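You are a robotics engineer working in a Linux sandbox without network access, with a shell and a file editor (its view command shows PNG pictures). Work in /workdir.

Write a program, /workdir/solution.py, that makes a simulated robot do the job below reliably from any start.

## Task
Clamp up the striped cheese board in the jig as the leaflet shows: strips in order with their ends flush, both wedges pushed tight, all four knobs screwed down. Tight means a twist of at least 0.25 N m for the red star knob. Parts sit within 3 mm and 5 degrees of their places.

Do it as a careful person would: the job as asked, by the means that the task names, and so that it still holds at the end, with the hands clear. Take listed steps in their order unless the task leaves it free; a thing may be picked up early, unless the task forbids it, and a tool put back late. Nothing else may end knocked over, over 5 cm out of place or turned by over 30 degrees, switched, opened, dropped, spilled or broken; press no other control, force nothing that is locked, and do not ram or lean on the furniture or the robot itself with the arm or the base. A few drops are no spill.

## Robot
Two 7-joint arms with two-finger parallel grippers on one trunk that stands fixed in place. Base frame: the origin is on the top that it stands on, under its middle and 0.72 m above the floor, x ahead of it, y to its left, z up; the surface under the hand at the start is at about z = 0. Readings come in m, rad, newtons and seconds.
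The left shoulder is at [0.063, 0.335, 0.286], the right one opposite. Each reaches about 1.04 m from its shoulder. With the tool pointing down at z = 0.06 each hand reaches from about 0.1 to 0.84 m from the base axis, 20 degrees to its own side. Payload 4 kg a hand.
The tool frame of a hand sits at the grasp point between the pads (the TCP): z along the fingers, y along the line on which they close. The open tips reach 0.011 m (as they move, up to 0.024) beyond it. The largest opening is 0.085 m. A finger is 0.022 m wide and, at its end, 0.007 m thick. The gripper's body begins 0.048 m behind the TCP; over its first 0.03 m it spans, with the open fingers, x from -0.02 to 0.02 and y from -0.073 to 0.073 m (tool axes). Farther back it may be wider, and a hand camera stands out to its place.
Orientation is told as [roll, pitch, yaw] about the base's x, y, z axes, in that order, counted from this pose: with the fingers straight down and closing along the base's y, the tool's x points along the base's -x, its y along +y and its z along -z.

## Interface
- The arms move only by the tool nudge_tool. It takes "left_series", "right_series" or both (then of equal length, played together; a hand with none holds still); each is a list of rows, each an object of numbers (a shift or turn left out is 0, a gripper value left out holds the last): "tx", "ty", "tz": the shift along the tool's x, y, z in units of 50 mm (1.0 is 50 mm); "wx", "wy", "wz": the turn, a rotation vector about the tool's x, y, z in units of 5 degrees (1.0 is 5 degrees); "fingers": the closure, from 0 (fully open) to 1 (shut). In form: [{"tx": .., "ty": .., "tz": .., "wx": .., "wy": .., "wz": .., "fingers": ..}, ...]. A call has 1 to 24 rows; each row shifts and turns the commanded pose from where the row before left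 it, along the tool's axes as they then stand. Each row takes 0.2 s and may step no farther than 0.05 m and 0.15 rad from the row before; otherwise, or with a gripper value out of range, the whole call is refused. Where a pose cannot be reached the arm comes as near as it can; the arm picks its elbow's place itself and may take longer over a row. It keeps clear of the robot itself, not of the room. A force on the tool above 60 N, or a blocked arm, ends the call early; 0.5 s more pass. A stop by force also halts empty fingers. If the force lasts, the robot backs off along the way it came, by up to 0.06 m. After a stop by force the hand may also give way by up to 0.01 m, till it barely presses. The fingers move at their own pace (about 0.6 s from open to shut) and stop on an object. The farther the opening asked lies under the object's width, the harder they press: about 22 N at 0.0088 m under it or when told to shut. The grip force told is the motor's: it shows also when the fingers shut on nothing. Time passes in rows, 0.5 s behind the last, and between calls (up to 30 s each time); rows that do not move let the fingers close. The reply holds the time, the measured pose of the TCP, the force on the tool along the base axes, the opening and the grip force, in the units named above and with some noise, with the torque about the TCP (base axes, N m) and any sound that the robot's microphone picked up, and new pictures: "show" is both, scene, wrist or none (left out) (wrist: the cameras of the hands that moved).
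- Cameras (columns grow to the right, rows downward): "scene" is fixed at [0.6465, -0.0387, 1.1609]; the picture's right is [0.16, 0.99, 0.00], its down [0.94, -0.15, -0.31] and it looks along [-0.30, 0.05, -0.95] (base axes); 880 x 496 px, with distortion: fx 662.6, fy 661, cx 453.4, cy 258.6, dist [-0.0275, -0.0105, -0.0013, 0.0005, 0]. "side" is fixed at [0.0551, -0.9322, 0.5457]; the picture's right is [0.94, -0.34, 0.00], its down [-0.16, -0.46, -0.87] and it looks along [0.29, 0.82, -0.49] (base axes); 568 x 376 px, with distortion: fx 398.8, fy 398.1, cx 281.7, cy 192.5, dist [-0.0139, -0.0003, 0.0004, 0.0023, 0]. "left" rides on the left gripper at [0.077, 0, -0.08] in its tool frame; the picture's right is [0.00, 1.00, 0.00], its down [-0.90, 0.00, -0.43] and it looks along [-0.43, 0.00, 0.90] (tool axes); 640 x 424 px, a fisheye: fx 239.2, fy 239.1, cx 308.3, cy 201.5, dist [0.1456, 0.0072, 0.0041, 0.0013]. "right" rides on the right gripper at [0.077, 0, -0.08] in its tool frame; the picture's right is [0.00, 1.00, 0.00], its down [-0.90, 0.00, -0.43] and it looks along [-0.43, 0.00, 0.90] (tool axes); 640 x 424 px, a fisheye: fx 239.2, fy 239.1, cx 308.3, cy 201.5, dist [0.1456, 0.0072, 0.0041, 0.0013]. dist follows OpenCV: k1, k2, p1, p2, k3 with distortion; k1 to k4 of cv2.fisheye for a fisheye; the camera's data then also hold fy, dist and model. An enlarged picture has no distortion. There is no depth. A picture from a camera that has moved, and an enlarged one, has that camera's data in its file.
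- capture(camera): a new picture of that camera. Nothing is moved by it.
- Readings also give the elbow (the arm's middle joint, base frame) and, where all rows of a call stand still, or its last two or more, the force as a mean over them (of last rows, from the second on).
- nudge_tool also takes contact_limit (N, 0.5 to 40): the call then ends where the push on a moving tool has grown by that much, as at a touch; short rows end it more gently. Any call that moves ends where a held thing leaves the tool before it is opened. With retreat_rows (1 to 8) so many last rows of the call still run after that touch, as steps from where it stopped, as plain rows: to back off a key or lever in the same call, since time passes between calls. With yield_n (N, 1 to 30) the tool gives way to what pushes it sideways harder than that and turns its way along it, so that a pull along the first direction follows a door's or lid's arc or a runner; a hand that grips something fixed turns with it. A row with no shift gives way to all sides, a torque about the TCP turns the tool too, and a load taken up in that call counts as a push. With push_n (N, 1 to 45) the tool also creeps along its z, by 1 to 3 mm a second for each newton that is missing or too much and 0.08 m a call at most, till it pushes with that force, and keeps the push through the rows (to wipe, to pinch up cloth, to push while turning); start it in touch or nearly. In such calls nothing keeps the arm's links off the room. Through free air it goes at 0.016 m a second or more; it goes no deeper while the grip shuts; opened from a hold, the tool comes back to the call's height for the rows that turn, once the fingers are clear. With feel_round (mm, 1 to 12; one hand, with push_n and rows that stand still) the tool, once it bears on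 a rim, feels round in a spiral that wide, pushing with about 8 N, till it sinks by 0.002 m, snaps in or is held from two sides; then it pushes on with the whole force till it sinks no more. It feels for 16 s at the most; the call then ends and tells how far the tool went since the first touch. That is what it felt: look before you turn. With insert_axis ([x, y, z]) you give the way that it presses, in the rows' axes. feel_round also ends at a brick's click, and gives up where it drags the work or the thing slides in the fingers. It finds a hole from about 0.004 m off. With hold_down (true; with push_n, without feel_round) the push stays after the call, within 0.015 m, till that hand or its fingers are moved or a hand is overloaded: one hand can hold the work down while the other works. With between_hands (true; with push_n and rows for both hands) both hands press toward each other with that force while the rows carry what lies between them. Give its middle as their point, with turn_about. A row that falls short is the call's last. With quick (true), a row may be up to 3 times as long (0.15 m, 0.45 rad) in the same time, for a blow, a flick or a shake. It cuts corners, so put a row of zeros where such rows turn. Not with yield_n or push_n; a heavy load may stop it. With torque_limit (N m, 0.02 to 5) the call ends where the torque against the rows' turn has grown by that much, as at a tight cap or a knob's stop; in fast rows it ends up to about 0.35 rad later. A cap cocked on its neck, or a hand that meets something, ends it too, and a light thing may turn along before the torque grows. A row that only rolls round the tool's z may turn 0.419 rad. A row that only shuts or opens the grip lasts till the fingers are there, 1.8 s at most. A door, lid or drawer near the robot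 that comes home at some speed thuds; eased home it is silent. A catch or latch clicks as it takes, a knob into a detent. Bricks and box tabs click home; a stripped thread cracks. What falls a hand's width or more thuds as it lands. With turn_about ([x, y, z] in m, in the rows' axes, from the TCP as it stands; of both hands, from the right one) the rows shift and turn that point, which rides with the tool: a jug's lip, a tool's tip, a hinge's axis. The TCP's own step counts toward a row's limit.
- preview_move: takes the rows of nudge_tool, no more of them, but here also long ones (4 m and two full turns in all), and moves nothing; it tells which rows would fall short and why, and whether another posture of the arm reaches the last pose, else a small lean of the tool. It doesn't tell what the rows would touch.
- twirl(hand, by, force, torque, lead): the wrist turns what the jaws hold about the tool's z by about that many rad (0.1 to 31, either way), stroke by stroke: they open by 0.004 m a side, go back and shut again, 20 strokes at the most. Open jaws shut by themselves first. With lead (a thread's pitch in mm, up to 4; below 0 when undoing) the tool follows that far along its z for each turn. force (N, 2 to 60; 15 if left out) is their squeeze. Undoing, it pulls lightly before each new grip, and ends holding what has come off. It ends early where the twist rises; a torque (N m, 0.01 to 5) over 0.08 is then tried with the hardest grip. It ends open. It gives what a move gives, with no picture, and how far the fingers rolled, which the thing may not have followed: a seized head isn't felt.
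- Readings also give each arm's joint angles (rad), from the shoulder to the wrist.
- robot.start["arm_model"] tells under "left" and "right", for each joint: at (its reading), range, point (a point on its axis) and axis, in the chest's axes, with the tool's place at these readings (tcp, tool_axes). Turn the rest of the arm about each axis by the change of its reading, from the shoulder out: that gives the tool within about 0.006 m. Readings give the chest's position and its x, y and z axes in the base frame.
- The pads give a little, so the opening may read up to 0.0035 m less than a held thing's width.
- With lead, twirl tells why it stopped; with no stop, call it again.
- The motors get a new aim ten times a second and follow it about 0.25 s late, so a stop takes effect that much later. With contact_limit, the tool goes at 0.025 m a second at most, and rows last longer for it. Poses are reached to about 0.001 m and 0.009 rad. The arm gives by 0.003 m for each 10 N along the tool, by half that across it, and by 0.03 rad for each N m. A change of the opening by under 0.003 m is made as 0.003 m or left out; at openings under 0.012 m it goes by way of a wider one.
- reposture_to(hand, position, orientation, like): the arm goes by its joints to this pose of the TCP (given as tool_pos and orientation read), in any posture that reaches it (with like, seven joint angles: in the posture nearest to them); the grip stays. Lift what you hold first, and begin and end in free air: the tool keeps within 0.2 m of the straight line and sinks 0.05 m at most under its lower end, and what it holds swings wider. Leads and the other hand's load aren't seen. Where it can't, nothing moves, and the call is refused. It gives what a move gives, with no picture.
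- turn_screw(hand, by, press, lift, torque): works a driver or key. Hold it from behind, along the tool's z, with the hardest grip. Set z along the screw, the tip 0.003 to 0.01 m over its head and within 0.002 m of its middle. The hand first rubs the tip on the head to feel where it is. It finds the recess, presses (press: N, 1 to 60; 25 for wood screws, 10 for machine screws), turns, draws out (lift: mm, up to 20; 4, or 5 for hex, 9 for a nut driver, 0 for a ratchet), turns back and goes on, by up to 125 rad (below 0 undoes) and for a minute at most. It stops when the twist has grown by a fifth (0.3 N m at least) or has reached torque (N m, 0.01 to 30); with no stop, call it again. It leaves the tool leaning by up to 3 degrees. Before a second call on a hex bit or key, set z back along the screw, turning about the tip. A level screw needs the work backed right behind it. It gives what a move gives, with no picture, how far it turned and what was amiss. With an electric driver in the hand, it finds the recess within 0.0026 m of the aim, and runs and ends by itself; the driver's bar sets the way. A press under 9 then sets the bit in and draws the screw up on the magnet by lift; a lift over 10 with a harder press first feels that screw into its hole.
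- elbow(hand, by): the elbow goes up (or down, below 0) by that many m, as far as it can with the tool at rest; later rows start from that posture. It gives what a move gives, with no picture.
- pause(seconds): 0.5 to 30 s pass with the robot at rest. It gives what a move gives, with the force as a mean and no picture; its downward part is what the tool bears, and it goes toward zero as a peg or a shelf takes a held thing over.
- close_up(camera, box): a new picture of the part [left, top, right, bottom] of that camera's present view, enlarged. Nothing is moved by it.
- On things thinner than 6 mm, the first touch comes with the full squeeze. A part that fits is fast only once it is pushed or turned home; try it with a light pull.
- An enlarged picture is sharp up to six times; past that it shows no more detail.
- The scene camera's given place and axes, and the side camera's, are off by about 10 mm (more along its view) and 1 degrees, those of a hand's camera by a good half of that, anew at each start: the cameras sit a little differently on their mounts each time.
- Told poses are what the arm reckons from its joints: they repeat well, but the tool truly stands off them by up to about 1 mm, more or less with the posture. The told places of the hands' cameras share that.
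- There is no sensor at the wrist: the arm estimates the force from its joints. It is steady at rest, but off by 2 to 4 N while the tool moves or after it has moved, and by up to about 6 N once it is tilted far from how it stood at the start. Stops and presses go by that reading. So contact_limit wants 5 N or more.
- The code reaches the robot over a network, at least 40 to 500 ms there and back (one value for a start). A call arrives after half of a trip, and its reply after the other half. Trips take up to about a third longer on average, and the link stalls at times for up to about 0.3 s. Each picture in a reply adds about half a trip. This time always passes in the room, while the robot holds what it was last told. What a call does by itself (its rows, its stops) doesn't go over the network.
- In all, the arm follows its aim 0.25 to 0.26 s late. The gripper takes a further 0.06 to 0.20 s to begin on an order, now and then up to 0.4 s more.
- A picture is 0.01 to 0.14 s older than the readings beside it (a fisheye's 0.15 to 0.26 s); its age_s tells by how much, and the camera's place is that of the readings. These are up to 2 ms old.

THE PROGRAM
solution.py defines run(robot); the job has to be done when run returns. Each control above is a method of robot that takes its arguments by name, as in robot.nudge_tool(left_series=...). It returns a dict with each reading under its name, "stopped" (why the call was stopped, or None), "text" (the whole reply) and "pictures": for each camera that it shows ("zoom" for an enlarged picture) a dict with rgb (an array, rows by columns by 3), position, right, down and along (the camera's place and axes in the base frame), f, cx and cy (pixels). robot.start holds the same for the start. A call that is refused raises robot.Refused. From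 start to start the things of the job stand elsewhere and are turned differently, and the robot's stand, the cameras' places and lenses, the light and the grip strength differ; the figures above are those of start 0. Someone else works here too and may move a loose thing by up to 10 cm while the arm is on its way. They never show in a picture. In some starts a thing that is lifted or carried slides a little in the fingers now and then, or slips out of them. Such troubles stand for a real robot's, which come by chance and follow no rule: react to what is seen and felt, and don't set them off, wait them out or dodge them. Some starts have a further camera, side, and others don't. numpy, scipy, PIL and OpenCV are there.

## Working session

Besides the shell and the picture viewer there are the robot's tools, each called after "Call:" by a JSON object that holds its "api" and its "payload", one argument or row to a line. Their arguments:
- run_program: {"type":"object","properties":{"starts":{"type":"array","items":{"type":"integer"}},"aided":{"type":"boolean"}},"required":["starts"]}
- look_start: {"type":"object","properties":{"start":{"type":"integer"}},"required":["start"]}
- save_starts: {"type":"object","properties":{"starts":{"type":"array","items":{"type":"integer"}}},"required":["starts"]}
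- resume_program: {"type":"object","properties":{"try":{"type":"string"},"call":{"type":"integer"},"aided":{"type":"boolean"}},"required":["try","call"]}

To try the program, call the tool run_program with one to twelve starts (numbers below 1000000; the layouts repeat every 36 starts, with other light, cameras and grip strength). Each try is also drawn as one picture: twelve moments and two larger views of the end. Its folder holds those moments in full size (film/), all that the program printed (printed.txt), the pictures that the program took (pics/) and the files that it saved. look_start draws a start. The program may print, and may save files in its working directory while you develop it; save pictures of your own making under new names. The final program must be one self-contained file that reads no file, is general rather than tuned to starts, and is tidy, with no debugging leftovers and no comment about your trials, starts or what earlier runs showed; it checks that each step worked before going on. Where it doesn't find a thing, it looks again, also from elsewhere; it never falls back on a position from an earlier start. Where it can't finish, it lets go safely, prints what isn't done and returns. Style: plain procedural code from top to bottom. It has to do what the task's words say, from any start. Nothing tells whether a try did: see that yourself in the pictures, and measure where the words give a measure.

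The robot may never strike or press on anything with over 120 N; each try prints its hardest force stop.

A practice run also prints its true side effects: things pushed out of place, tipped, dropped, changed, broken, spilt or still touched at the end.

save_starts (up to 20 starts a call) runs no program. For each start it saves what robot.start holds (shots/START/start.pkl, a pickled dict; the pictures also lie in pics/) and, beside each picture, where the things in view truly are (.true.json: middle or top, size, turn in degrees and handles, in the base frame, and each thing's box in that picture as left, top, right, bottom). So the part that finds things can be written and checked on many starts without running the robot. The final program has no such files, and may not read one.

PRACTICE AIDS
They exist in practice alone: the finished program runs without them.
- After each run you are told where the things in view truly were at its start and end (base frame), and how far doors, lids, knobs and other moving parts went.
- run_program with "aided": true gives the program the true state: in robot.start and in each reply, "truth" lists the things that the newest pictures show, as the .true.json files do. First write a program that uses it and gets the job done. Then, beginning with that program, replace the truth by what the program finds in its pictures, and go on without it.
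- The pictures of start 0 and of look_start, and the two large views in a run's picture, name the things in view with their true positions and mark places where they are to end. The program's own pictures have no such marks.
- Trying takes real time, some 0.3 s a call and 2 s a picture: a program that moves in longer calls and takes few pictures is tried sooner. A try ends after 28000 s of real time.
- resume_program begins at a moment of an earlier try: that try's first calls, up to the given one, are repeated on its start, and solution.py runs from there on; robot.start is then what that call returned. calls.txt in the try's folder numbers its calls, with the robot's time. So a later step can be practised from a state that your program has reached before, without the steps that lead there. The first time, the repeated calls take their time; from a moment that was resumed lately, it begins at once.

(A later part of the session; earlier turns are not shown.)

```bash
cd /workdir; cat src/c_fit.py src/d_jig.py src/f_find.py
```

```text
# ---------------------------------------------------------------- fitting known shapes to edges


def rectangle(x0, x1, y0, y1):
    return np.array([[x0, y0], [x1, y0], [x1, y1], [x0, y1]])


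def edges(corners, top, foot=None, sides=None):
    """Short pieces of a prism's rims: their two ends, and the way they must face to be seen."""
    pieces = []
    for i in range(len(corners)) if sides is None else sides:
        a, b = corners[i], corners[(i + 1) % len(corners)]
        length = np.linalg.norm(b - a)
        outward = [(b - a)[1] / length, (a - b)[0] / length, 0]
        count = max(1 + int(length > 0.009), round(length / 0.025))
        for k in range(count):
            p, q = a + (b - a) * (k + 0.12) / count, a + (b - a) * (k + 0.88) / count
            pieces.append([[*p, top], [*q, top], [0, 0, 1]])
            if foot is not None:
                pieces.append([[*p, foot], [*q, foot], outward])
    return np.array(pieces)


def halved(pieces):
    middles = pieces[:, :2].mean(1)
    return np.concatenate([np.stack([pieces[:, k], middles, pieces[:, 2]], 1) for k in (0, 1)])


def profiles(view, pieces, pose, reach):
    """For each piece in sight: its middle, its normal in the picture and the contrast along that normal."""
    ends = placed(pose, pieces[:, :2])
    sight = camera(view)[0] - ends.mean(1)
    facing = np.sum(pieces[:, 2] @ frame(pose).T * sight, 1) / np.linalg.norm(sight, axis=1) > 0.12
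    pixels = project(view, ends)
    along = pixels[:, 1] - pixels[:, 0]
    normals = along[:, ::-1] * [1, -1] / (np.linalg.norm(along, axis=1, keepdims=True) + 1e-9)
    line = pixels[:, :1] + along[:, None] * np.linspace(0, 1, 9)[:, None]
    seen = facing & (sample(view.clear, line).min(1) > 0.99)
    comb = line[:, :, None] + normals[:, None, None] * np.arange(-reach - 1, reach + 1.1, 0.5)[:, None]
    tones = sample(view.tones, np.clip(comb, 0, len(view.tones) - 1)).mean(1)
    contrast = np.linalg.norm(tones[:, 4:] - tones[:, :-4], axis=2)
    return pieces[seen, :2].mean(1), normals[seen], contrast[seen]


def match(views, pieces, pose, spread):
    """One round of the fit: the pose within the spread that lays most rims on edges, and those edges."""
    nearest = min(np.linalg.norm(camera(view)[0] - pose[:3]) / view.focal for view in views)
    size = np.abs(pieces[:, :2]).max()
    reach = int(np.clip((2.2 * spread[:3].max() + size * spread[3:].max()) / nearest, 4, 60))
    found, slopes = [], []
    for view in views:
        points, normals, contrast = profiles(view, pieces, pose, reach)
        pixels = project(view, placed(pose, points))
        slopes.append(np.stack([np.sum((project(view, placed(pose + 0.01 * step, points)) - pixels) * normals, 1)
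                                for step in np.diag(spread)], 1) * 100)
        found.append((view, points, normals, pixels, contrast))
    slopes, contrast = np.concatenate(slopes), np.concatenate([item[4] for item in found])
    if len(slopes) < 8:
        return pose, 0.0, []
    crest = contrast / (contrast + 0.12) * (contrast / (cv2.dilate(contrast, np.ones((1, 7))) + 1e-6)) ** 2
    rows, dice = np.arange(len(slopes)), np.random.default_rng(0)
    best, width = np.zeros((1, 6)), 1.0
    for blur in (0.2, 0.12, 0.06, 0.03, 0.0, 0.0):
        soft = cv2.GaussianBlur(cv2.dilate(crest, np.ones((1, 1 + 2 * int(blur * reach)))), (0, 1), 1 + blur * reach)
        tries = np.r_[best, best[dice.integers(len(best), size=1500)] + dice.normal(0, width, (1500, 6))]
        spots = np.clip(np.rint(2 * (tries @ slopes.T + reach)), 0, 4 * reach).astype(int)
        merit = soft[rows, spots].mean(1) - 0.004 * np.sum(tries ** 2, 1)
        best, width = tries[np.argsort(-merit)[:25]], width * 0.5
    change = best[0]
    offsets = np.arange(-reach, reach + 0.1, 0.5)
    for tolerance in (1.5, 1.0, 1.0):
        peak = np.argmax(crest * np.exp(-0.5 * ((offsets - (slopes @ change)[:, None]) / 2.5) ** 2), 1)
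        peak = np.clip(peak, 1, 4 * reach - 1)
        before, at, after = (contrast[rows, peak + k] for k in (-1, 0, 1))
        shift = offsets[peak] + np.clip(0.25 * (after - before) / np.maximum(2 * at - before - after, 1e-6), -0.5, 0.5)
        weight = crest[rows, peak] / (1 + ((shift - slopes @ change) / tolerance) ** 2)
        change = np.linalg.solve(slopes.T * weight @ slopes + 0.3 * np.eye(6), slopes.T @ (weight * shift))
    links, first = [], 0
    for view, points, normals, pixels, _ in found:
        part = slice(first, first + len(points))
        links.append((view, points, normals, pixels + normals * shift[part, None], weight[part]))
        first += len(points)
    return pose + change * spread, float(weight.mean()), links


def fit(views, pieces, pose, spread):
    """Pose of a thing from a guess, how well its rims lie on edges (0 to 1), and those edges."""
    spread = np.array(spread, float)
    pose = match(views, pieces, np.array(pose, float), spread)[0]
    return match(views, pieces, pose, spread * 0.35)


# ---------------------------------------------------------------- finding the jig


def jig_edges():
    fence, rail = rectangle(-0.0983, 0.0983, FENCE, 0.1505), rectangle(-0.0983, 0.0983, -0.1505, -0.1222)
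    stop, floor = rectangle(STOP, 0.0983, -0.056, FENCE), rectangle(-0.0983, 0.0983, -0.1222, FENCE)
    return np.concatenate([edges(fence, TOP, FLOOR, [0]), edges(fence, TOP, None, [1, 2, 3]),
                           edges(rail, TOP, FLOOR, [2]), edges(rail, TOP, None, [0, 1, 3]),
                           edges(stop, 0.0293, FLOOR, [0, 3]), edges(stop, 0.0293, None, [1]),
                           edges(floor, FLOOR, None, [3])])


def spot_jig(view):
    """The jig's rough place in one view, from its grey floor and pale rim on the green mat."""
    plane = grid([0.05, view.place[1] - 0.6], [0.7, view.place[1] + 0.6], 0.004, 0.028)
    chroma = np.ascontiguousarray(sample(view.tones, np.clip(project(view, plane), 0, len(view.tones) - 1))[..., 1:])
    tries = []
    for yaw in np.radians(np.arange(-20, 21, 4)):
        x, y, _ = np.moveaxis(grid([-0.124, -0.164], [0.126, 0.166], 0.004, 0) @ turn([0, 0, yaw]), -1, 0)
        body = (np.abs(x) < 0.098) & (np.abs(y) < 0.15)
        rim = body & ((y > FENCE) | (y < -0.122) | ((x > STOP) & (y > -0.056)))
        pattern = np.where(rim[..., None], [0.13, -0.18], np.where(body[..., None], [0, 0], [-0.28, -0.15]))
        likeness = cv2.matchTemplate(chroma, np.float32(pattern), cv2.TM_CCOEFF_NORMED)
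        for _ in range(3):
            i, j = np.unravel_index(likeness.argmax(), likeness.shape)
            tries.append((likeness[i, j], np.r_[plane[i, j, :2] + [0.124, 0.164], 0, yaw, 0, 0]))
            likeness[max(i - 8, 0):i + 9, max(j - 8, 0):j + 9] = -1
    tries.sort(key=lambda item: -item[0])
    fits = [fit([view], jig_edges(), pose, [0.007, 0.007, 0.008, 0.03, 0.005, 0.005])[:2] for _, pose in tries[:12]]
    pose, quality = max(fits, key=lambda item: item[1])
    log('spot', pose, quality, sorted(np.round([f[1] for f in fits], 2).tolist()), tries[0][0])  # DEV
    return np.r_[pose[:2], 0, pose[3], 0, 0] if quality > 0.52 else None


def calibrate(hand, views, jig):
    """Find together where the jig stands for this hand, how its camera sits on the mount, and its white."""
    def misses(values, links):
        pose, mount = np.r_[values[6:8], 0, values[8], 0, 0], values[:6].copy()
        return np.concatenate([np.sqrt(weight) * np.sum((project(view, placed(pose, points), mount) - pixels) * normals, 1)
                               for view, points, normals, pixels, weight in links] + [mount * 60])

    rails = [edges(rectangle(x - 0.008, x + 0.008, y - length / 2, y + length / 2), 0.006, None, [1, 3]) for x, y, length in RAILS]
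    pieces = np.concatenate([jig_edges()] + [rail[::2] for rail in rails])
    values = np.r_[W.mount[hand], jig[[0, 1, 3]]]
    rounds = [(jig_edges(), [0.011, 0.011, 0.009, 0.02, 0.008, 0.008]), (pieces, [0.002, 0.002, 0.002, 0.005, 0.005, 0.005])]
    for model, spread in rounds[hand in W.jig:]:
        fits = [fit([view], model, jig, spread) for view in views]
        links = [link for _, quality, found in fits if quality > 0.33 for link in found]
        if len(links) < 3:
            return False
        for tolerance in (3.0, 0.7):
            values = least_squares(misses, values, args=(links,), loss="cauchy", f_scale=tolerance, x_scale=0.001).x
        W.mount[hand], jig = values[:6], np.r_[values[6:8], 0, values[8], 0, 0]
    floor = placed(jig, grid([-0.06, -0.07], [0.05, 0.08], 0.005, FLOOR))
    greys = np.concatenate([sample(view.rgb, pixels)[sample(view.clear, pixels) > 0.99]
                            for view in views for pixels in [project(view, floor)]])
    greys = np.median(greys / (greys.mean(1, keepdims=True) + 1e-6), 0)
    if np.median(np.abs(misses(values, links))) > 1.0:
        return False
    W.jig[hand], W.white[hand] = jig, greys
    log('cal', hand, jig[[0, 1, 3]] * 1000, values[:6] * 1000, np.round([f[1] for f in fits], 2), np.median(np.abs(misses(values, links))), greys)  # DEV
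    return True


# ---------------------------------------------------------------- finding the parts


def ring(radius, count, lobes=0.0):
    angles = np.arange(count) * 2 * PI / count
    return (radius + lobes * np.cos(5 * angles))[:, None] * np.c_[np.cos(angles), np.sin(angles)]


def new_part(kind, pose, tilt=0.0):
    """A part in a level frame along its length, about which it may have rolled over by the tilt."""
    length, width, height = KINDS[kind][1:4]
    size = [length, width, 2 * KNOB_LIES[tilt]] if kind == "knob" else [length, height, width] if tilt else [length, width, height]
    return SimpleNamespace(kind=kind, pose=np.array(pose, float), size=np.array(size), tilt=tilt, score=0.0,
                           felt=False, pushed=False, tight=False, height=0.0)


def lay(part, tilt):
    part.size, part.tilt = new_part(part.kind, part.pose, tilt).size, tilt


def part_edges(part):
    """The rims of a part; a wedge's thin end and one lobe of a knob point along its x."""
    x, y, z = part.size / 2
    if part.kind == "knob":
        return np.concatenate([edges(ring(0.0159, 30, 0.0026), z, z - 0.012), edges(ring(0.0079, 12), z), edges(ring(0.0042, 8), z)])
    if part.kind == "wedge" and not part.tilt:
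        return edges(np.array([[-x, -y], [x, -0.006], [x, 0.006], [-x, y]]), z, -z)
    pieces = np.concatenate([edges(rectangle(-x, x, -y, y), z, -z), edges(rectangle(-x, x, -y, y), z, -z, [1, 3])])
    if part.kind == "wedge":
        pieces[:, :2, 2] -= (pieces[:, :2, 2] > 0) * (pieces[:, :2, 0] + x) * 2 * np.tan(TAPER)
    if part.kind == "caul" and not part.tilt:
        return np.concatenate([pieces] + [edges(ring(0.0049, 8) + [end, 0], z) for end in (-STUD_Y, STUD_Y)])
    return pieces


def probes(part):
    """Points of a part's top face, and groups of points just outside it."""
    x, y, _ = part.size / 2
    if part.kind == "knob":
        return ring(0.0105, 10), [ring(0.028, 10)]
    y = 0.006 if part.kind == "wedge" else y
    line = np.linspace(0.003 - x, x - 0.003, 13)
    inside = np.array([[a, b] for a in line for b in (-0.55 * y, 0.55 * y)])
    beside = [np.c_[line[1::2], np.full(6, side * (part.size[1] / 2 + 0.005))] for side in (-1, 1)]
    return inside, beside + [np.array([[end * (x + a), 0] for a in (0.005, 0.012, 0.022)]) for end in (-1, 1)]


def own_colour(kind, shares):
    return sum(share * shares[..., HUE[name]] for name, share in {KINDS[kind][0]: 1, **TINTS.get(kind, {})}.items())


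def any_colour(shares, ground):
    return shares.sum(-1) - shares[..., HUE[ground]]


def over_jig(points):
    return box_gap(W.jig["left"], [0.19, 0.295, 1], points).min() < 0


def guesses(kind, plane, colour):
    """Places and turns at which the map of a colour shows something of this kind's outline."""
    cell, colour = plane[1, 0, 0] - plane[0, 0, 0], np.pad(colour, 100)
    spots = np.argwhere((cv2.blur(colour, (13, 13)) > 0.25) if kind == "knob" else colour > 0.4)
    part = new_part(kind, np.zeros(6))
    inside, outside = probes(part)
    yaws = np.radians(np.arange(0, 180, {"knob": 90, "wedge": 10}.get(kind, 2)))
    flat, index = colour.ravel(), spots @ [colour.shape[1], 1]
    scores = np.zeros((len(spots), len(yaws)))
    for i, yaw in enumerate(yaws):
        steps = [np.rint(points @ turn([0, 0, yaw])[:2, :2].T / cell).astype(int) @ [colour.shape[1], 1]
                 for points in [inside] + outside]
        scores[:, i] = flat[index[:, None] + steps[0]].mean(1)
        good = scores[:, i] > 0.4
        scores[good, i] -= sum(flat[index[good, None] + step].mean(1) for step in steps[1:]) * 1.2 / len(outside)
    places, turns, best = plane[0, 0, :2] + (spots - 100) * cell, yaws[scores.argmax(1)], scores.max(1)
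    found = []
    while len(found) < KINDS[kind][4] + 6 and len(best) and best.max() > 0.35:
        i = best.argmax()
        found.append(np.r_[places[i], plane[0, 0, 2] - part.size[2] / 2, turns[i], 0, 0])
        local = (places - places[i]) @ turn([0, 0, turns[i]])[:2, :2]
        best[np.all(np.abs(local) < part.size[:2] / 2 + [0.01, 0.003], axis=1)] = 0
    return found


def top_colour(part, views):
    """How far a part's top shows its colour; as glare and shade change colours, a wrong one counts half."""
    inside = probes(part)[0]
    points = placed(part.pose, np.c_[inside, np.full(len(inside), part.size[2] / 2)])
    shares = np.concatenate([hues(view, points[None])[0] for view in views]).sum(0)
    wrong = 0.0 if part.kind == "knob" else any_colour(shares, "grey" if over_jig(part.pose[:3]) else "mat")
    return max(own_colour(part.kind, shares), 0.5 * wrong) / max(shares.sum(), 0.5 * len(inside))


def holes_up(caul, views):
    spots = placed(caul.pose, [[[end * along, 0, 0.012] for along in np.linspace(0.115, 0.141, 14)] for end in (-1, 1)])
    for view in views:
        light = sample(view.rgb, project(view, spots)).mean(-1)
        if np.any((light[:, 7:].min(1) < 0.55 * np.median(light[:, :6], 1)) & (sample(view.clear, project(view, spots)).min(1) > 0)):
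            return True
    return False


def best_views(views, point, count):
    middle = np.array(point[:3])[None, None]
    seen = [view for view in views if sample(view.clear, project(view, middle))[0, 0] > 0.99]
    return sorted(seen, key=lambda view: (middle[0, 0] - camera(view)[0])[2] / np.linalg.norm(middle - camera(view)[0]))[:count]


def knob_pattern(pose, eye, height):
    """Where a knob shows red (above 0) and where not (below 0) when seen from the eye, on a level map of 1 mm cells round it."""
    def cells(outline, *levels):
        rays = np.concatenate([placed(pose, np.c_[outline[:, ::-1], np.full(len(outline), z)]) for z in levels]) - eye
        return np.int32(8 * ((eye + rays * (height - eye[2]) / rays[:, 2:] - pose[:3])[:, 1::-1] * 1000 + 35))

    body, brass = np.zeros((2, 70, 70), np.float32)
    cv2.fillConvexPoly(body, cv2.convexHull(cells(ring(0.0087, 12), -0.011, 0)), 1, shift=3)
    for z in np.linspace(-0.0005, 0.0103, 6):
        cv2.fillPoly(body, [cells(ring(0.0161, 30, 0.0026), z)], 1, shift=3)
    facing = frame(pose)[:, 2] @ (eye - pose[:3]) > 0
    cv2.fillPoly(brass, [cells(ring(0.0074, 12), 0.011) if facing else cells(ring(0.004, 12), -0.011)], 1, shift=3)
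    band = cv2.dilate(body, cv2.getStructuringElement(cv2.MORPH_ELLIPSE, (7, 7))) - body
    body *= 1 - brass
    return body / body.sum() - (band + 1.5 * brass) / band.sum()


def knob_lies(guess, floor, views):
    """For each way in which a knob can lie on a floor, the pose near the guess that agrees best with the colours."""
    plane = grid(guess[:2] - 0.05, guess[:2] + 0.0495, 0.001, floor + 0.014)
    reds = [own_colour("knob", hues(view, plane)) for view in views]
    best = {}
    for tilt, height in KNOB_LIES.items():
        poses = [np.r_[guess[:2], floor + height, wrap(guess[3] + k * PI / 15), 0, tilt] for k in (range(-3, 3) if tilt % PI == 0 else range(30))]
        merits = np.array([np.mean([cv2.matchTemplate(red, knob_pattern(pose, camera(view)[0], floor + 0.014), cv2.TM_CCORR)
                                    for view, red in zip(views, reds)], 0) for pose in poses])
        k, i, j = np.unravel_index(merits.argmax(), merits.shape)
        best[tilt] = new_part("knob", poses[k] + [(i - 15) / 1000, (j - 15) / 1000, 0, 0, 0, -tilt], tilt)
        best[tilt].score = merits.max()
    return best


def refine(kind, guess, floor, views, expected=None):
    """The best fit among the ways in which a part of this kind may lie near the guess, on a floor of about that height."""
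    ways = [(0, 0, 0)]
    if kind == "knob":
        lies = knob_lies(guess, floor, views)
        guess, ways = lies[0].pose, [(PI / 10 + yaw, 0, 0) for yaw in (0, -0.4, 0.4)]
    elif kind == "wedge":
        ways += [(PI, 0, 0), (0, 0, PI / 2), (PI, 0, PI / 2)]
    elif kind == "bar":
        ways += [(0, -0.35, 0), (0, 0.35, 0)]
    elif kind != "caul":
        ways += [(0, 0, PI / 2)]
    parts = []
    for yaw, roll, tilt in ways:
        part = new_part(kind, guess + [0, 0, 0, yaw, 0, roll], tilt)
        part.pose[2] = floor + part.size[2] / 2
        short = part.size[0] < 0.1
        spread = [0.003, 0.003, 0.004, 0.12 if short else 0.02, 0.025, 0.12 if kind == "bar" else 0.02]
        part.pose, quality, _ = fit(views, part_edges(part), part.pose, spread)
        sunk = max(0.0, part.size[2] / 2 - 0.002 - part.pose[2])
        part.score = quality * min(1.0, top_colour(part, views) / 0.7) * (0.95 if tilt or roll else 1) - 40 * sunk
        parts.append(part)
    part = max(parts, key=lambda part: part.score)
    if kind == "caul" and not holes_up(part, views):
        lay(part, PI / 2)
        part.score *= 0.8
    if kind == "knob":
        if max(p.score for p in lies.values()) > 0.55: log('lies', guess[:3], np.array([p.score for p in lies.values()]), 'edges %.2f %.1f' % (part.score, part.pose[2] * 1000))  # DEV
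        merits = {tilt: way.score + 0.08 * (tilt == expected) for tilt, way in lies.items()}
        merits[0] += 0.02 + max(0, part.score - 0.38)
        best = lies[max(merits, key=merits.get)]
        if best.tilt and best.score > 0.55:
            part, best.score = best, best.score - 0.17
    return part


def box_gap(pose, size, points):
    """Distance of points from a box; below zero inside it."""
    over = np.abs((points - pose[:3]) @ frame(pose)) - np.asarray(size) / 2
    return np.linalg.norm(np.maximum(over, 0), axis=-1) + np.minimum(over.max(-1), 0)


def centre_line(part):
    return placed(part.pose, np.linspace(-0.45, 0.45, 10)[:, None] * [part.size[0], 0, 0])


def is_rail(part):
    return any(np.mean(box_gap(chain(W.jig["left"], np.r_[x, y, 0, 0, 0, 0]), [0.012, length, 0.03], centre_line(part)) < 0) > 0.75
               for x, y, length in RAILS) and part.kind != "knob" and part.pose[2] < part.size[2] / 2 + 0.004


def overlap(part, other):
    line = centre_line(part)
    crossing = abs(wrap(part.pose[3] - other.pose[3], PI)) > 0.1 and part.kind != "knob"
    return np.mean(box_gap(other.pose, other.size + [0, 0, 0 if crossing or part.kind != other.kind else 0.05], line) < 0.001)


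def colour_map(views, low, high, floor):
    """A level map of the colours within a window, without the jig's walls, the leaflets and what lies beyond them."""
    plane = grid(low, high, 0.002, max(floor + 0.019, 0.022))
    shares = fused_hues(views, plane)
    x, y, _ = np.moveaxis((plane - W.jig["left"][:3]) @ frame(W.jig["left"]), -1, 0)
    walls = (y > FENCE) | (y < -0.121) | ((x > STOP) & (y > -0.057))
    shares[(np.abs(x) < 0.1) & (np.abs(y) < 0.152) & ((walls & (floor < TOP)) | (floor < FLOOR))] = 0
    beside = y < -0.66
    x, y, _ = np.moveaxis((plane - W.leaflet[:3]) @ turn([0, 0, W.leaflet[3]]), -1, 0)
    shares[beside | ((x > -0.004) & (np.abs(y) < 0.212)) | (x > 0.195)] = 0
    return plane, shares


def find_kind(kind, views, plane, colour, floor):
    """The loose parts of one kind that show on the map of a colour, on a floor of about that height."""
    floor, parts = max(floor, 0.0035 * (kind in ORDER)), []
    found = [refine(kind, guess, floor, best) for guess in guesses(kind, plane, colour) if (best := best_views(views, guess, 4))]
    for part in sorted(found, key=lambda part: -part.score):
        if part.score > 0.3 and not is_rail(part) and all(overlap(part, other) < 0.3 for other in parts + W.laid):
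            parts.append(part)
    return parts


def find_by_colour(views, low, high, floor):
    plane, shares = colour_map(views, low, high, floor)
    parts = find_kind("caul", views, plane, own_colour("caul", shares), floor)
    for part in parts:
        shares[box_gap(part.pose, part.size + [0, 0, 0.05], plane) < 0.002] = 0
    return parts + [part for kind in KINDS if kind != "caul" for part in find_kind(kind, views, plane, own_colour(kind, shares), floor)]


def find_by_outline(views, low, high, known):
    """Parts on the mat, whatever colour they show, of those kinds of which too few are known."""
    lacking = [kind for kind in KINDS if kind != "knob" and sum(part.kind == kind for part in known) < KINDS[kind][4]]
    if not lacking:
        return []
    plane, shares = colour_map(views, low, high, 0.0)
    for part in known:
        shares[box_gap(part.pose, part.size + [0, 0, 0.05], plane) < 0.002] = 0
    return [part for kind in lacking for part in find_kind(kind, views, plane, any_colour(shares, "mat"), 0.0)]
```

```bash
cd /workdir; cat src/g_space.py src/h_survey.py src/m_run.py src/z_dev.py build.py
```

```text
# ---------------------------------------------------------------- keeping clear


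def top_points(pose, size, spacing=0.004):
    x, y = (np.linspace(-s / 2, s / 2, int(np.ceil(s / spacing)) + 1) for s in size[:2])
    return placed(pose, np.stack([*np.meshgrid(x, y), np.full((len(y), len(x)), size[2] / 2)], -1).reshape(-1, 3))


def furniture_points():
    """Points on all that stands fixed: the jig, the leaflets, the window and the robot's own columns."""
    blocks = [(0, -0.005, 0.196, 0.234, FLOOR), (0, 0.1312, 0.196, 0.038, TOP), (0, -0.136, 0.196, 0.028, TOP),
              (0.089, 0.028, 0.018, 0.168, 0.0295)]
    blocks += [(x, y, 0.016, length, 0.006) for x, y, length in RAILS]
    jig = [top_points(np.r_[x, y, 0, 0, 0, 0], [a, b, 2 * top]) for x, y, a, b, top in blocks]
    for end in (-1, 1):
        jig.append(np.c_[ring(0.007, 12) + [end * PEG_X, PEG_Y], np.full(12, 0.038)])
        jig += [np.c_[ring(0.004, 6) + [end * STUD_X, side * STUD_Y], np.full(6, z)]
                for side in (-1, 1) for z in (0.046, 0.056, 0.066, STUD_TOP)]
    slope = top_points(np.r_[0.05, 0, 0.1395, 0, -np.radians(70), 0], [0.297, 0.43, 0.006], 0.012)
    tent = np.r_[slope, slope * [-1, 1, 1] + [0.2, 0, 0]]
    stand = np.r_[W.leaflet[:4], 0, 0]
    window = grid([0, -0.8], [0.5, 0.7], 0.03, 0.235).reshape(-1, 3)[:, ::-1]
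    columns = [np.c_[ring(radius, 16) + place, np.full(16, z)] for z in np.arange(0.01, 0.36, 0.02)
               for place, radius in (([0.06, 0.33], 0.06 + 0.03 * (z > 0.2)), ([0.06, -0.33], 0.06 + 0.03 * (z > 0.2)), ([0.0, 0.0], 0.065))]
    return np.concatenate([placed(W.jig["left"], np.concatenate(jig)), placed(stand, tent),
                           placed(stand, np.r_[tent + [0, -0.86, 0], window])] + columns)


def part_points(part):
    if part.kind == "knob":
        return placed(part.pose, np.c_[ring(0.0159, 30, 0.0026), np.full(30, part.size[2] / 2)])
    return top_points(part.pose, part.size)


def obstacles(without=None):
    return np.concatenate([W.furniture, W.foreign] + [part_points(part) for part in W.parts + W.laid if part is not without])


def near(points, pose, radius):
    return points[np.hypot(points[:, 0] - pose[0], points[:, 1] - pose[1]) < radius]


def settled(part):
    """A part's pose with the height and slope that its supports give it, where these agree with what was seen."""
    flat, half = part.pose * [1, 1, 0, 1, 0, 0], part.size / 2
    local = (near(obstacles(part), flat, 0.16) - flat[:3]) @ frame(flat)
    bottom = part.pose[2] - half[2] - local[:, 0] * np.tan(part.pose[4])
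    under = local[np.all(np.abs(local[:, :2]) < half[:2] - 0.0015, axis=1) & (local[:, 2] < bottom + 0.007)]
    supports, slopes = np.r_[under[:, ::2], [[-half[0], 0], [half[0], 0]]], np.linspace(-0.4, 0.4, 401)
    heights = (supports[:, 1] + slopes[:, None] * supports[:, 0]).max(1)
    best = np.argmin(heights + 0.002 * np.abs(slopes - part.pose[4]))
    pose = np.r_[part.pose[:2], heights[best] + half[2], part.pose[3], slopes[best], part.pose[5]]
    return pose if abs(pose[2] - part.pose[2]) < 0.008 and abs(pose[4] - part.pose[4]) < 0.1 else part.pose


def tip_length(opening):
    return np.interp(opening, [0, 0.017, 0.034, 0.051, 0.07, 0.085], [0.024, 0.0244, 0.0235, 0.0207, 0.016, 0.011])


def hand_boxes(opening):
    """The hand as boxes (low and high corner) in its upright frame, where the camera stands out toward -x."""
    tip, half = -tip_length(opening), opening / 2
    finger = np.array([[[-0.011, half, tip], [0.011, half + 0.0073, tip + 0.0065]],
                       [[-0.011, half, tip + 0.0065], [0.011, half + 0.014, tip + 0.04]],
                       [[-0.016, half, tip + 0.04], [0.016, half + 0.034, 0.05]]])
    knuckles = [[[-0.021, -wide, low], [0.021, wide, low + 0.028]]
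                for wide, low in ((0.049 + 0.6 * half, 0.046), (0.063 + 0.26 * half, 0.072))]
    body = [[[-0.046, -0.046, 0.062], [0.046, 0.046, 0.36]], [[-0.11, -0.028, 0.053], [0.0, 0.028, 0.12]],
            [[-0.1, -0.05, 0.12], [0.0, 0.05, 0.22]], [[0.0, -0.035, 0.075], [0.062, 0.035, 0.135]]]
    return np.concatenate([finger, finger * [1, -1, 1], knuckles, body])


def clearance(pose, boxes, points):
    """The least gap, up to 0.01 m, between boxes that ride on a pose and the points or the bench."""
    middles, halves = boxes.mean(1), np.abs(boxes[:, 1] - boxes[:, 0]) / 2
    directions = frame(pose)
    bottoms = pose[2] + middles @ directions[2] - halves @ np.abs(directions[2])
    gap = min(bottoms.min(), 0.01)
    points = points[points[:, 2] > bottoms.min() - gap]
    local = directions.T @ (points - pose[:3]).T
    for middle, half in zip(middles, halves):
        gap = (np.abs(local - middle[:, None]) - half[:, None]).max(0).min(initial=gap)
    return gap


def part_box(part):
    return np.array([[-part.size / 2, part.size / 2]])


def is_free(hand, poses, points, opening):
    """Whether the hand, with what it holds, can pass through these poses while its fingers go to an opening."""
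    half, held = max(opening, opening_of(hand)) / 2 + 0.008, W.held[hand]
    boxes = np.r_[hand_boxes(opening), [[[-0.011, -half, -tip_length(min(opening, opening_of(hand)))], [0.011, half, 0.0]]]]
    for pose in poses:
        around = near(points, pose, 0.3)
        if strain(hand, pose) == np.inf or clearance(pose, boxes, around) < 0.006:
            return False
        if held and clearance(chain(pose, held.grip), part_box(held), around) < 0.006:
            return False
    return True


def eased(hand, pose):
    """The pose, shifted toward or away from the shoulder to where the arm works with ease."""
    reach = (wrist(pose) - SHOULDER[hand])[:2]
    return pose + np.r_[reach * (np.clip(np.linalg.norm(reach), 0.33, 0.48) / np.linalg.norm(reach) - 1), 0, 0, 0, 0]


def route(hand, goal, opening=None):
    """Poses that lead up, across and down to a goal in free air, or None."""
    start, points = W.aim[hand], obstacles()
    points = points[points[:, 2] > 0.028]
    first, last = eased(hand, start), eased(hand, goal)
    hubs = [[], [first], [last], [first, last], [first, eased(hand, (first + last) / 2), last],
            [np.r_[0.37, start[1:]], np.r_[0.37, goal[1:]]]]
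    for height, hub in product((0.0, 0.135, 0.19, 0.26, 0.34), hubs):
        poses = [np.r_[pose[:2], max(pose[2], height), pose[3:]] for pose in [start] + hub + [goal]]
        steps = np.concatenate([between(a, b, 0.015, 0.08) for a, b in zip(poses, poses[1:])])
        if min(pose[2] for pose in poses) > 0.075 and is_free(hand, steps, points, opening_of(hand) if opening is None else opening):
            return [pose for pose in poses if np.abs(pose - start).max() > 1e-6 and np.abs(pose - goal).max() > 1e-6] + [goal]
    return None


def travel(hand, goal, opening=None):
    """Take the hand to a goal in free air, with the other arm out of the way."""
    other = OTHER[hand]
    if not W.held[other] and np.abs(W.aim[other] - rest_pose(other)).max() > 0.01:
        rest(other)
    poses = route(hand, goal, opening)
    if poses is None: log('no route', hand, W.aim[hand], goal)  # DEV
    if poses is None or not move(hand, *np.repeat(poses, 2, axis=0), opening=opening):
        return False
    return reposture(hand, goal, W.read[hand + "_joint angles"]) or not W.read["stopped"]


def rest(hand):
    poses = route(hand, rest_pose(hand))
    move(hand, *(poses or [np.r_[W.aim[hand][:2], 0.34, W.aim[hand][3:]]]))
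    straighten(hand)


def leaned(pose, point, lean):
    """The pose, tipped about a point so that its top moves along the level vector lean by that angle."""
    tipping = turn([-lean[1], lean[0], 0])
    return wound(pose_from(point + tipping @ (pose[:3] - point), tipping @ frame(pose)), pose[3])


def view_pose(hand, target, distance, yaw):
    """A pose from which the hand's camera sees the target, leaning as far as the arm's reach asks for."""
    target = np.r_[target[:2], 0.02]
    pose = chain(np.r_[target, yaw, 0, 0], np.r_[0.077 - 0.16 * distance, 0, 0.987 * distance - 0.08, 0, 0, 0])
    inward = -np.array([np.cos(bearing(hand, target)), np.sin(bearing(hand, target))])
    for angle in np.arange(0, 0.9, 0.05):
        tipped = for_arm(hand, leaned(pose, target, angle * inward))
        if np.linalg.norm(wrist(tipped) - SHOULDER[hand]) < 0.7:
            break
    return tipped


# ---------------------------------------------------------------- looking round


def view_from_above(hand, pose, box=AHEAD):
    """A picture from high over the bench, where nothing stands in the way."""
    if not move(hand, pose, settle=1):
        straighten(hand)
        move(hand, pose, settle=1)
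    return snap(hand, box)


def find_jig():
    for y in (0.26, 0.55, 0.0, 0.4, -0.15):
        jig = spot_jig(view_from_above("left", view_pose("left", [0.36, y], 0.44, -PI), (108, 0, 508, 250)))
        if jig is not None:
            return jig
    raise RuntimeError("the jig is not to be seen")


def calibration_views(hand, jig, distance):
    away = bearing(hand, jig) - PI
    return [view_from_above(hand, view_pose(hand, placed(jig, [0, aside, 0]), distance, away + yaw))
            for yaw, aside in ((-1.3, 0.05), (-0.4, -0.09), (0.4, 0.09), (1.3, -0.05))]


def working_views(hand, jig):
    """Pictures of the jig from the height at which the hand works over it."""
    poses = [for_arm(hand, chain(jig, np.r_[0, aside, 0.115, yaw, 0, 0])) for aside, yaw in ((0.04, 0), (0.04, PI / 2), (-0.04, PI), (-0.04, -PI / 2))]
    return [view_from_above(hand, pose, WIDE) for pose in sorted(poses, key=lambda pose: -pose[3]) if strain(hand, pose) < 1.6]


def bench_views(hand, jig, nudge):
    """Pictures of that part of the bench which this hand overlooks."""
    columns = [y for y in jig[1] + nudge + np.array([-0.47, -0.22, 0.02, 0.22, 0.42]) if (y > -0.06) == (hand == "left")]
    views = []
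    for i, y in enumerate(columns[::int(SIDE[hand])]):
        for x in (0.24 + nudge, 0.52 - abs(nudge))[::1 - 2 * (i % 2)]:
            views.append(view_from_above(hand, view_pose(hand, [x, y], 0.38, -PI)))
    return views


def likeliest(found):
    """The best of the finds: no two in one place, and no more of a kind than there are."""
    parts = []
    for part in sorted(found, key=lambda part: -part.score - part.felt):
        if (sum(other.kind == part.kind for other in parts + W.laid) < KINDS[part.kind][4]
                and all(overlap(part, other) < 0.3 for other in parts)):
            parts.append(part)
    return parts


def take_stock(views):
    """List the loose parts from pictures of the whole bench, and mark where the mat is not bare."""
    jig = W.jig["left"]
    found = [part for part in W.parts if part.felt and look_at(part, best_views(views, part.pose, 4))]
    found += find_by_colour(views, [0.02, jig[1] - 0.68], [0.76, jig[1] + 0.54], 0.0)
    for floor in (FLOOR, PACK) if W.surveys else ():
        found += [part for part in find_by_colour(views, jig[:2] - [0.2, 0.25], jig[:2] + [0.2, 0.25], floor) if is_stray(part) and part.pose[2] > 0.022]
    sure = [part for part in likeliest(found) if part.score > 0.42]
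    W.parts = likeliest(found + find_by_outline(views, [0.1, jig[1] - 0.56], [0.73, jig[1] + 0.52], sure + W.laid))
    for part in W.parts:
        part.pose = settled(part)
    plane = grid([0.1, jig[1] - 0.5], [0.62, jig[1] + 0.45], 0.005, 0.003)
    W.clutter = plane[fused_hues(views, plane)[..., HUE["mat"]] < 0.6]
    plane = grid([0.1, jig[1] - 0.75], [0.62, jig[1] - 0.5], 0.005, 0.02)
    shares = fused_hues(views, plane)
    W.foreign = plane[cv2.blur(shares.sum(-1) - shares[..., HUE["mat"]], (3, 3)) > 0.75] + [0, 0, 0.02]
    for part in W.parts:
        W.foreign = W.foreign[box_gap(part.pose, part.size + [0, 0, 0.1], W.foreign) > 0.008]
    W.surveys, W.stale = W.surveys + 1, False
    log('stock', len(W.parts), 'of', len(found), 'min', min([p.score for p in W.parts] + [9]), [(p.kind, p.pose) for p in W.parts if p.tilt])  # DEV


def first_survey():
    """Find the jig, calibrate both cameras on it, and find the leaflet and the parts."""
    jig, views = find_jig(), []
    for hand in ("left", "right"):
        bench = bench_views(hand, jig, 0.0)
        close = calibration_views(hand, jig, 0.31) + [view for view in bench if np.linalg.norm(view.place[:2] - jig[:2]) < 0.33]
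        if not calibrate(hand, close, jig) and not calibrate(hand, close + calibration_views(hand, jig, 0.36), jig):
            raise RuntimeError(f"the {hand} camera could not be calibrated on the jig")
        calibrate(hand, close + working_views(hand, W.jig[hand]) + [view for view in bench if not any(view is other for other in close)], W.jig[hand])
        move(hand, raised(W.aim[hand], 0.1), rest_pose(hand))
        straighten(hand)
        jig, views = W.jig["left"], views + bench
    guess = chain(jig, np.r_[0.196, 0, 0, 0, -np.radians(70), 0])
    pose, quality, _ = fit([view for view in views if view.place[0] > 0.4], edges(rectangle(0, 0.297, -0.21, 0.21), 0, None, [0, 2, 3]),
                           guess, [0.008, 0.008, 1e-4, 0.03, 0.02, 1e-4])
    W.leaflet = pose if quality > 0.25 else guess
    W.furniture = furniture_points()
    take_stock(views)


def survey():
    """Look over the whole bench again, each time from other places."""
    log('SURVEY')  # DEV
    views = []
    for hand in OTHER:
        rest(hand)
    for hand in OTHER:
        move(hand, opening=0.085)
        views += bench_views(hand, W.jig["left"], (0.0, 0.035, -0.035)[W.surveys % 3])
        rest(hand)
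    take_stock(views)


# ---------------------------------------------------------------- the job


def begin(robot):
    W.robot, W.read = robot, robot.start
    W.aim, W.mount = {hand: np.zeros(6) for hand in OTHER}, {hand: np.zeros(6) for hand in OTHER}
    W.white, W.held = {hand: np.ones(3) for hand in OTHER}, {hand: None for hand in OTHER}
    W.jig, W.parts, W.laid, W.failed, W.surveys, W.stale = {}, [], [], [], 0, False
    W.furniture, W.foreign = np.zeros((2, 0, 3))
    W.aim = {hand: measured(hand) for hand in OTHER}


def raise_arms():
    for hand in ("right", "left"):
        move(hand, np.r_[min(W.aim[hand][0], 0.42), W.aim[hand][1], max(W.aim[hand][2], 0.34), W.aim[hand][3:]], opening=0.085)
        straighten(hand)


def free_stud():
    """The place for the next knob, in crosswise order."""
    places = [np.r_[end * STUD_X, side * STUD_Y, PACK + 0.024 + 0.011, 0, 0, 0] for end, side in ((1, 1), (-1, -1), (1, -1), (-1, 1))]
    return next(place for place in places if all(np.linalg.norm(part.pose[:3] - placed(W.jig["left"], place[:3])) > 0.01 for part in W.laid))


def next_step():
    """Put in the next part that the leaflet shows."""
    if W.stale:
        survey()
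    count = len(W.laid)
    if count < 12:
        lay_strip(count)
    elif count < 14:
        insert_wedge(1 if count == 13 and within(W.laid[12].pose, W.jig["left"])[0] < 0 else -1)
        if len(W.laid) == 14:
            tighten_wedges()
    elif count < 16:
        fit_caul(1 if count == 14 else -1)
    elif count < 20:
        fit_knob(free_stud())
        if len(W.laid) == 20:
            for knob in W.laid[16:]:
                tighten_knob(knob)
    else:
        tighten_knob(next(knob for knob in W.laid[16:] if not knob.tight))


def not_done():
    """The steps of the leaflet that are still open."""
    steps = [f"{kind} strip {i + 1}" for i, kind in enumerate(ORDER[:-1])] + ["pressure bar"]
    steps += [f"{kind} {i + 1}" for kind in ("wedge", "caul", "knob") for i in range(KINDS[kind][4])]
    return steps[len(W.laid):] + [f"tightening knob {i + 1}" for i, knob in enumerate(W.laid[16:]) if not knob.tight]


def let_go(hand):
    """Put down what the hand still holds: on the mat where there is room, else on whatever lies under it."""
    try:
        set_aside(hand)
    except RuntimeError:
        touch_down(hand, W.aim[hand] * [1, 1, 0, 1, 1, 1])
        release(hand, 0.01)
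        move(hand, raised(W.aim[hand], HOVER))


def run(robot):
    begin(robot)
    try:
        if not resumed(robot):  # DEV
            raise_arms()
            first_survey()
        fewest, tries = len(not_done()), 0
        while not_done():
            checkpoint()  # DEV
            if len(W.laid) >= LAST < 20: break  # DEV
            next_step()
            fewest, tries = min(fewest, len(not_done())), 0 if len(not_done()) < fewest else tries + 1
            if tries > 12:
                raise RuntimeError("the next step does not succeed")
        checkpoint()  # DEV
    except (RuntimeError, robot.Refused) as reason:
        print("Stopped:", reason)
    for hand in OTHER:
        let_go(hand)
        rest(hand)
    print("Not done: " + ", ".join(not_done()) if not_done() else "The board is clamped up.")


import pickle, time, traceback, os, glob
np.set_printoptions(precision=3, suppress=True, linewidth=220)
DEV = SimpleNamespace(calls=0, pics=[], t0=time.time(), last=-1, file=None)


def log(*words):
    if DEV.file is None:
        DEV.file = open("log.txt", "w")
    words = [np.round(w, 1) if isinstance(w, np.ndarray) and w.dtype.kind == 'f' and np.abs(w).max() > 7 else w for w in words]
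    print("%d %.0fs" % (DEV.calls, W.read["time_s"]), *words, file=DEV.file, flush=True)


def note(name, arguments):
    DEV.calls += 1
    why = W.read["stopped"]
    extra = [line for line in W.read["text"].splitlines() if line.startswith(("sound", "heard", "microphone"))]
    if (why and "as was asked" not in why and "twist" not in why) or extra:
        log("STOP", name, why, extra)


def keep(hand, picture, box):
    DEV.calls += 1
    import inspect
    tag = inspect.stack()[2].function
    held = W.held[hand]
    DEV.pics.append(dict(tag="%d %s" % (DEV.calls, tag), hand=hand, pose=measured(hand), width=opening_of(hand), q=W.read[hand + "_joint angles"],
                         grip=held and (held.kind, held.grip.copy(), held.tilt), laid=len(W.laid),
                         pic={**picture, "rgb": cv2.imencode(".jpg", picture["rgb"], [1, 97, cv2.IMWRITE_JPEG_SAMPLING_FACTOR, cv2.IMWRITE_JPEG_SAMPLING_FACTOR_444])[1]}))


def checkpoint():
    if DEV.calls != DEV.last:
        DEV.last = DEV.calls
        log("== CHECKPOINT", len(W.laid), "real %.0f" % (time.time() - DEV.t0), np.round([W.read[h + "_joint angles"][2] for h in OTHER], 2))
        pickle.dump({k: v for k, v in vars(W).items() if k not in ("robot", "read")}, open("state_%d.pkl" % DEV.calls, "wb"))
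        pickle.dump(DEV.pics, open("d.pkl", "wb"))


def resumed(robot):
    if robot.start["time_s"] < 1:
        return False
    def off(f):
        aim = pickle.load(open(f, "rb"))["aim"]
        stamp = [l for l in open(os.path.dirname(f) + "/log.txt") if l.startswith(f.split("_")[-1][:-4] + " ") and "CHECKPOINT" in l][0]
        return abs(float(stamp.split()[1][:-1]) - robot.start["time_s"]) + 1000 * sum(np.abs(aim[h][:3] - robot.start[h + "_tool_pos"]).sum() for h in OTHER)
    file = min(RESUME, key=off)
    print("resumed", file[13:], "%.1f" % off(file))
    vars(W).update(pickle.load(open(file, "rb")))
    W.robot, W.read = robot, robot.start
    vars(W).setdefault("foreign", np.zeros((0, 3)))
    for part in W.parts + W.laid:
        if not hasattr(part, "tilt"): part.tilt = PI / 2 * part.on_side
        vars(part).setdefault("tight", False)
    DEV.calls = int(file.split("_")[-1][:-4])
    return True


plain_run = run


def run(robot):
    try:
        plain_run(robot)
    except Exception:
        log(traceback.format_exc())
        print(traceback.format_exc()[-600:])
    pickle.dump(DEV.pics, open("d.pkl", "wb"))
    print("time %.0f real %.0f" % (W.read["time_s"], time.time() - DEV.t0), W.surveys, "surveys")
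"""build.py [LAST] [RESUME state file]: the practice build; build.py final: the clean one."""
import sys,glob,re
src=''.join(open(f).read() for f in sorted(glob.glob('/workdir/src/[a-w]_*.py')))
if sys.argv[1:2]==['final']:
    out=[];dedent=None
    for l in src.split('\n'):
        if dedent is not None:
            if l.startswith(' '*(dedent+4)): out.append(l[4:]);continue
            dedent=None
        if l.endswith('# DEV'):
            if 'resumed(robot)' in l: dedent=len(l)-len(l.lstrip())
            continue
        out.append(l)
    src=re.sub(r'\n{4,}','\n\n\n','\n'.join(out)).replace('LAST','20')
else:
    src+=open('/workdir/src/z_dev.py').read()+'\nLAST=%s\nRESUME=%r\n'%((sys.argv[1:2] or [20])[0],['/workdir/'+f for f in sys.argv[2:]])
open('/workdir/solution.py','w').write(src);compile(src,'s','exec');print(len(src.splitlines()),'lines')
```

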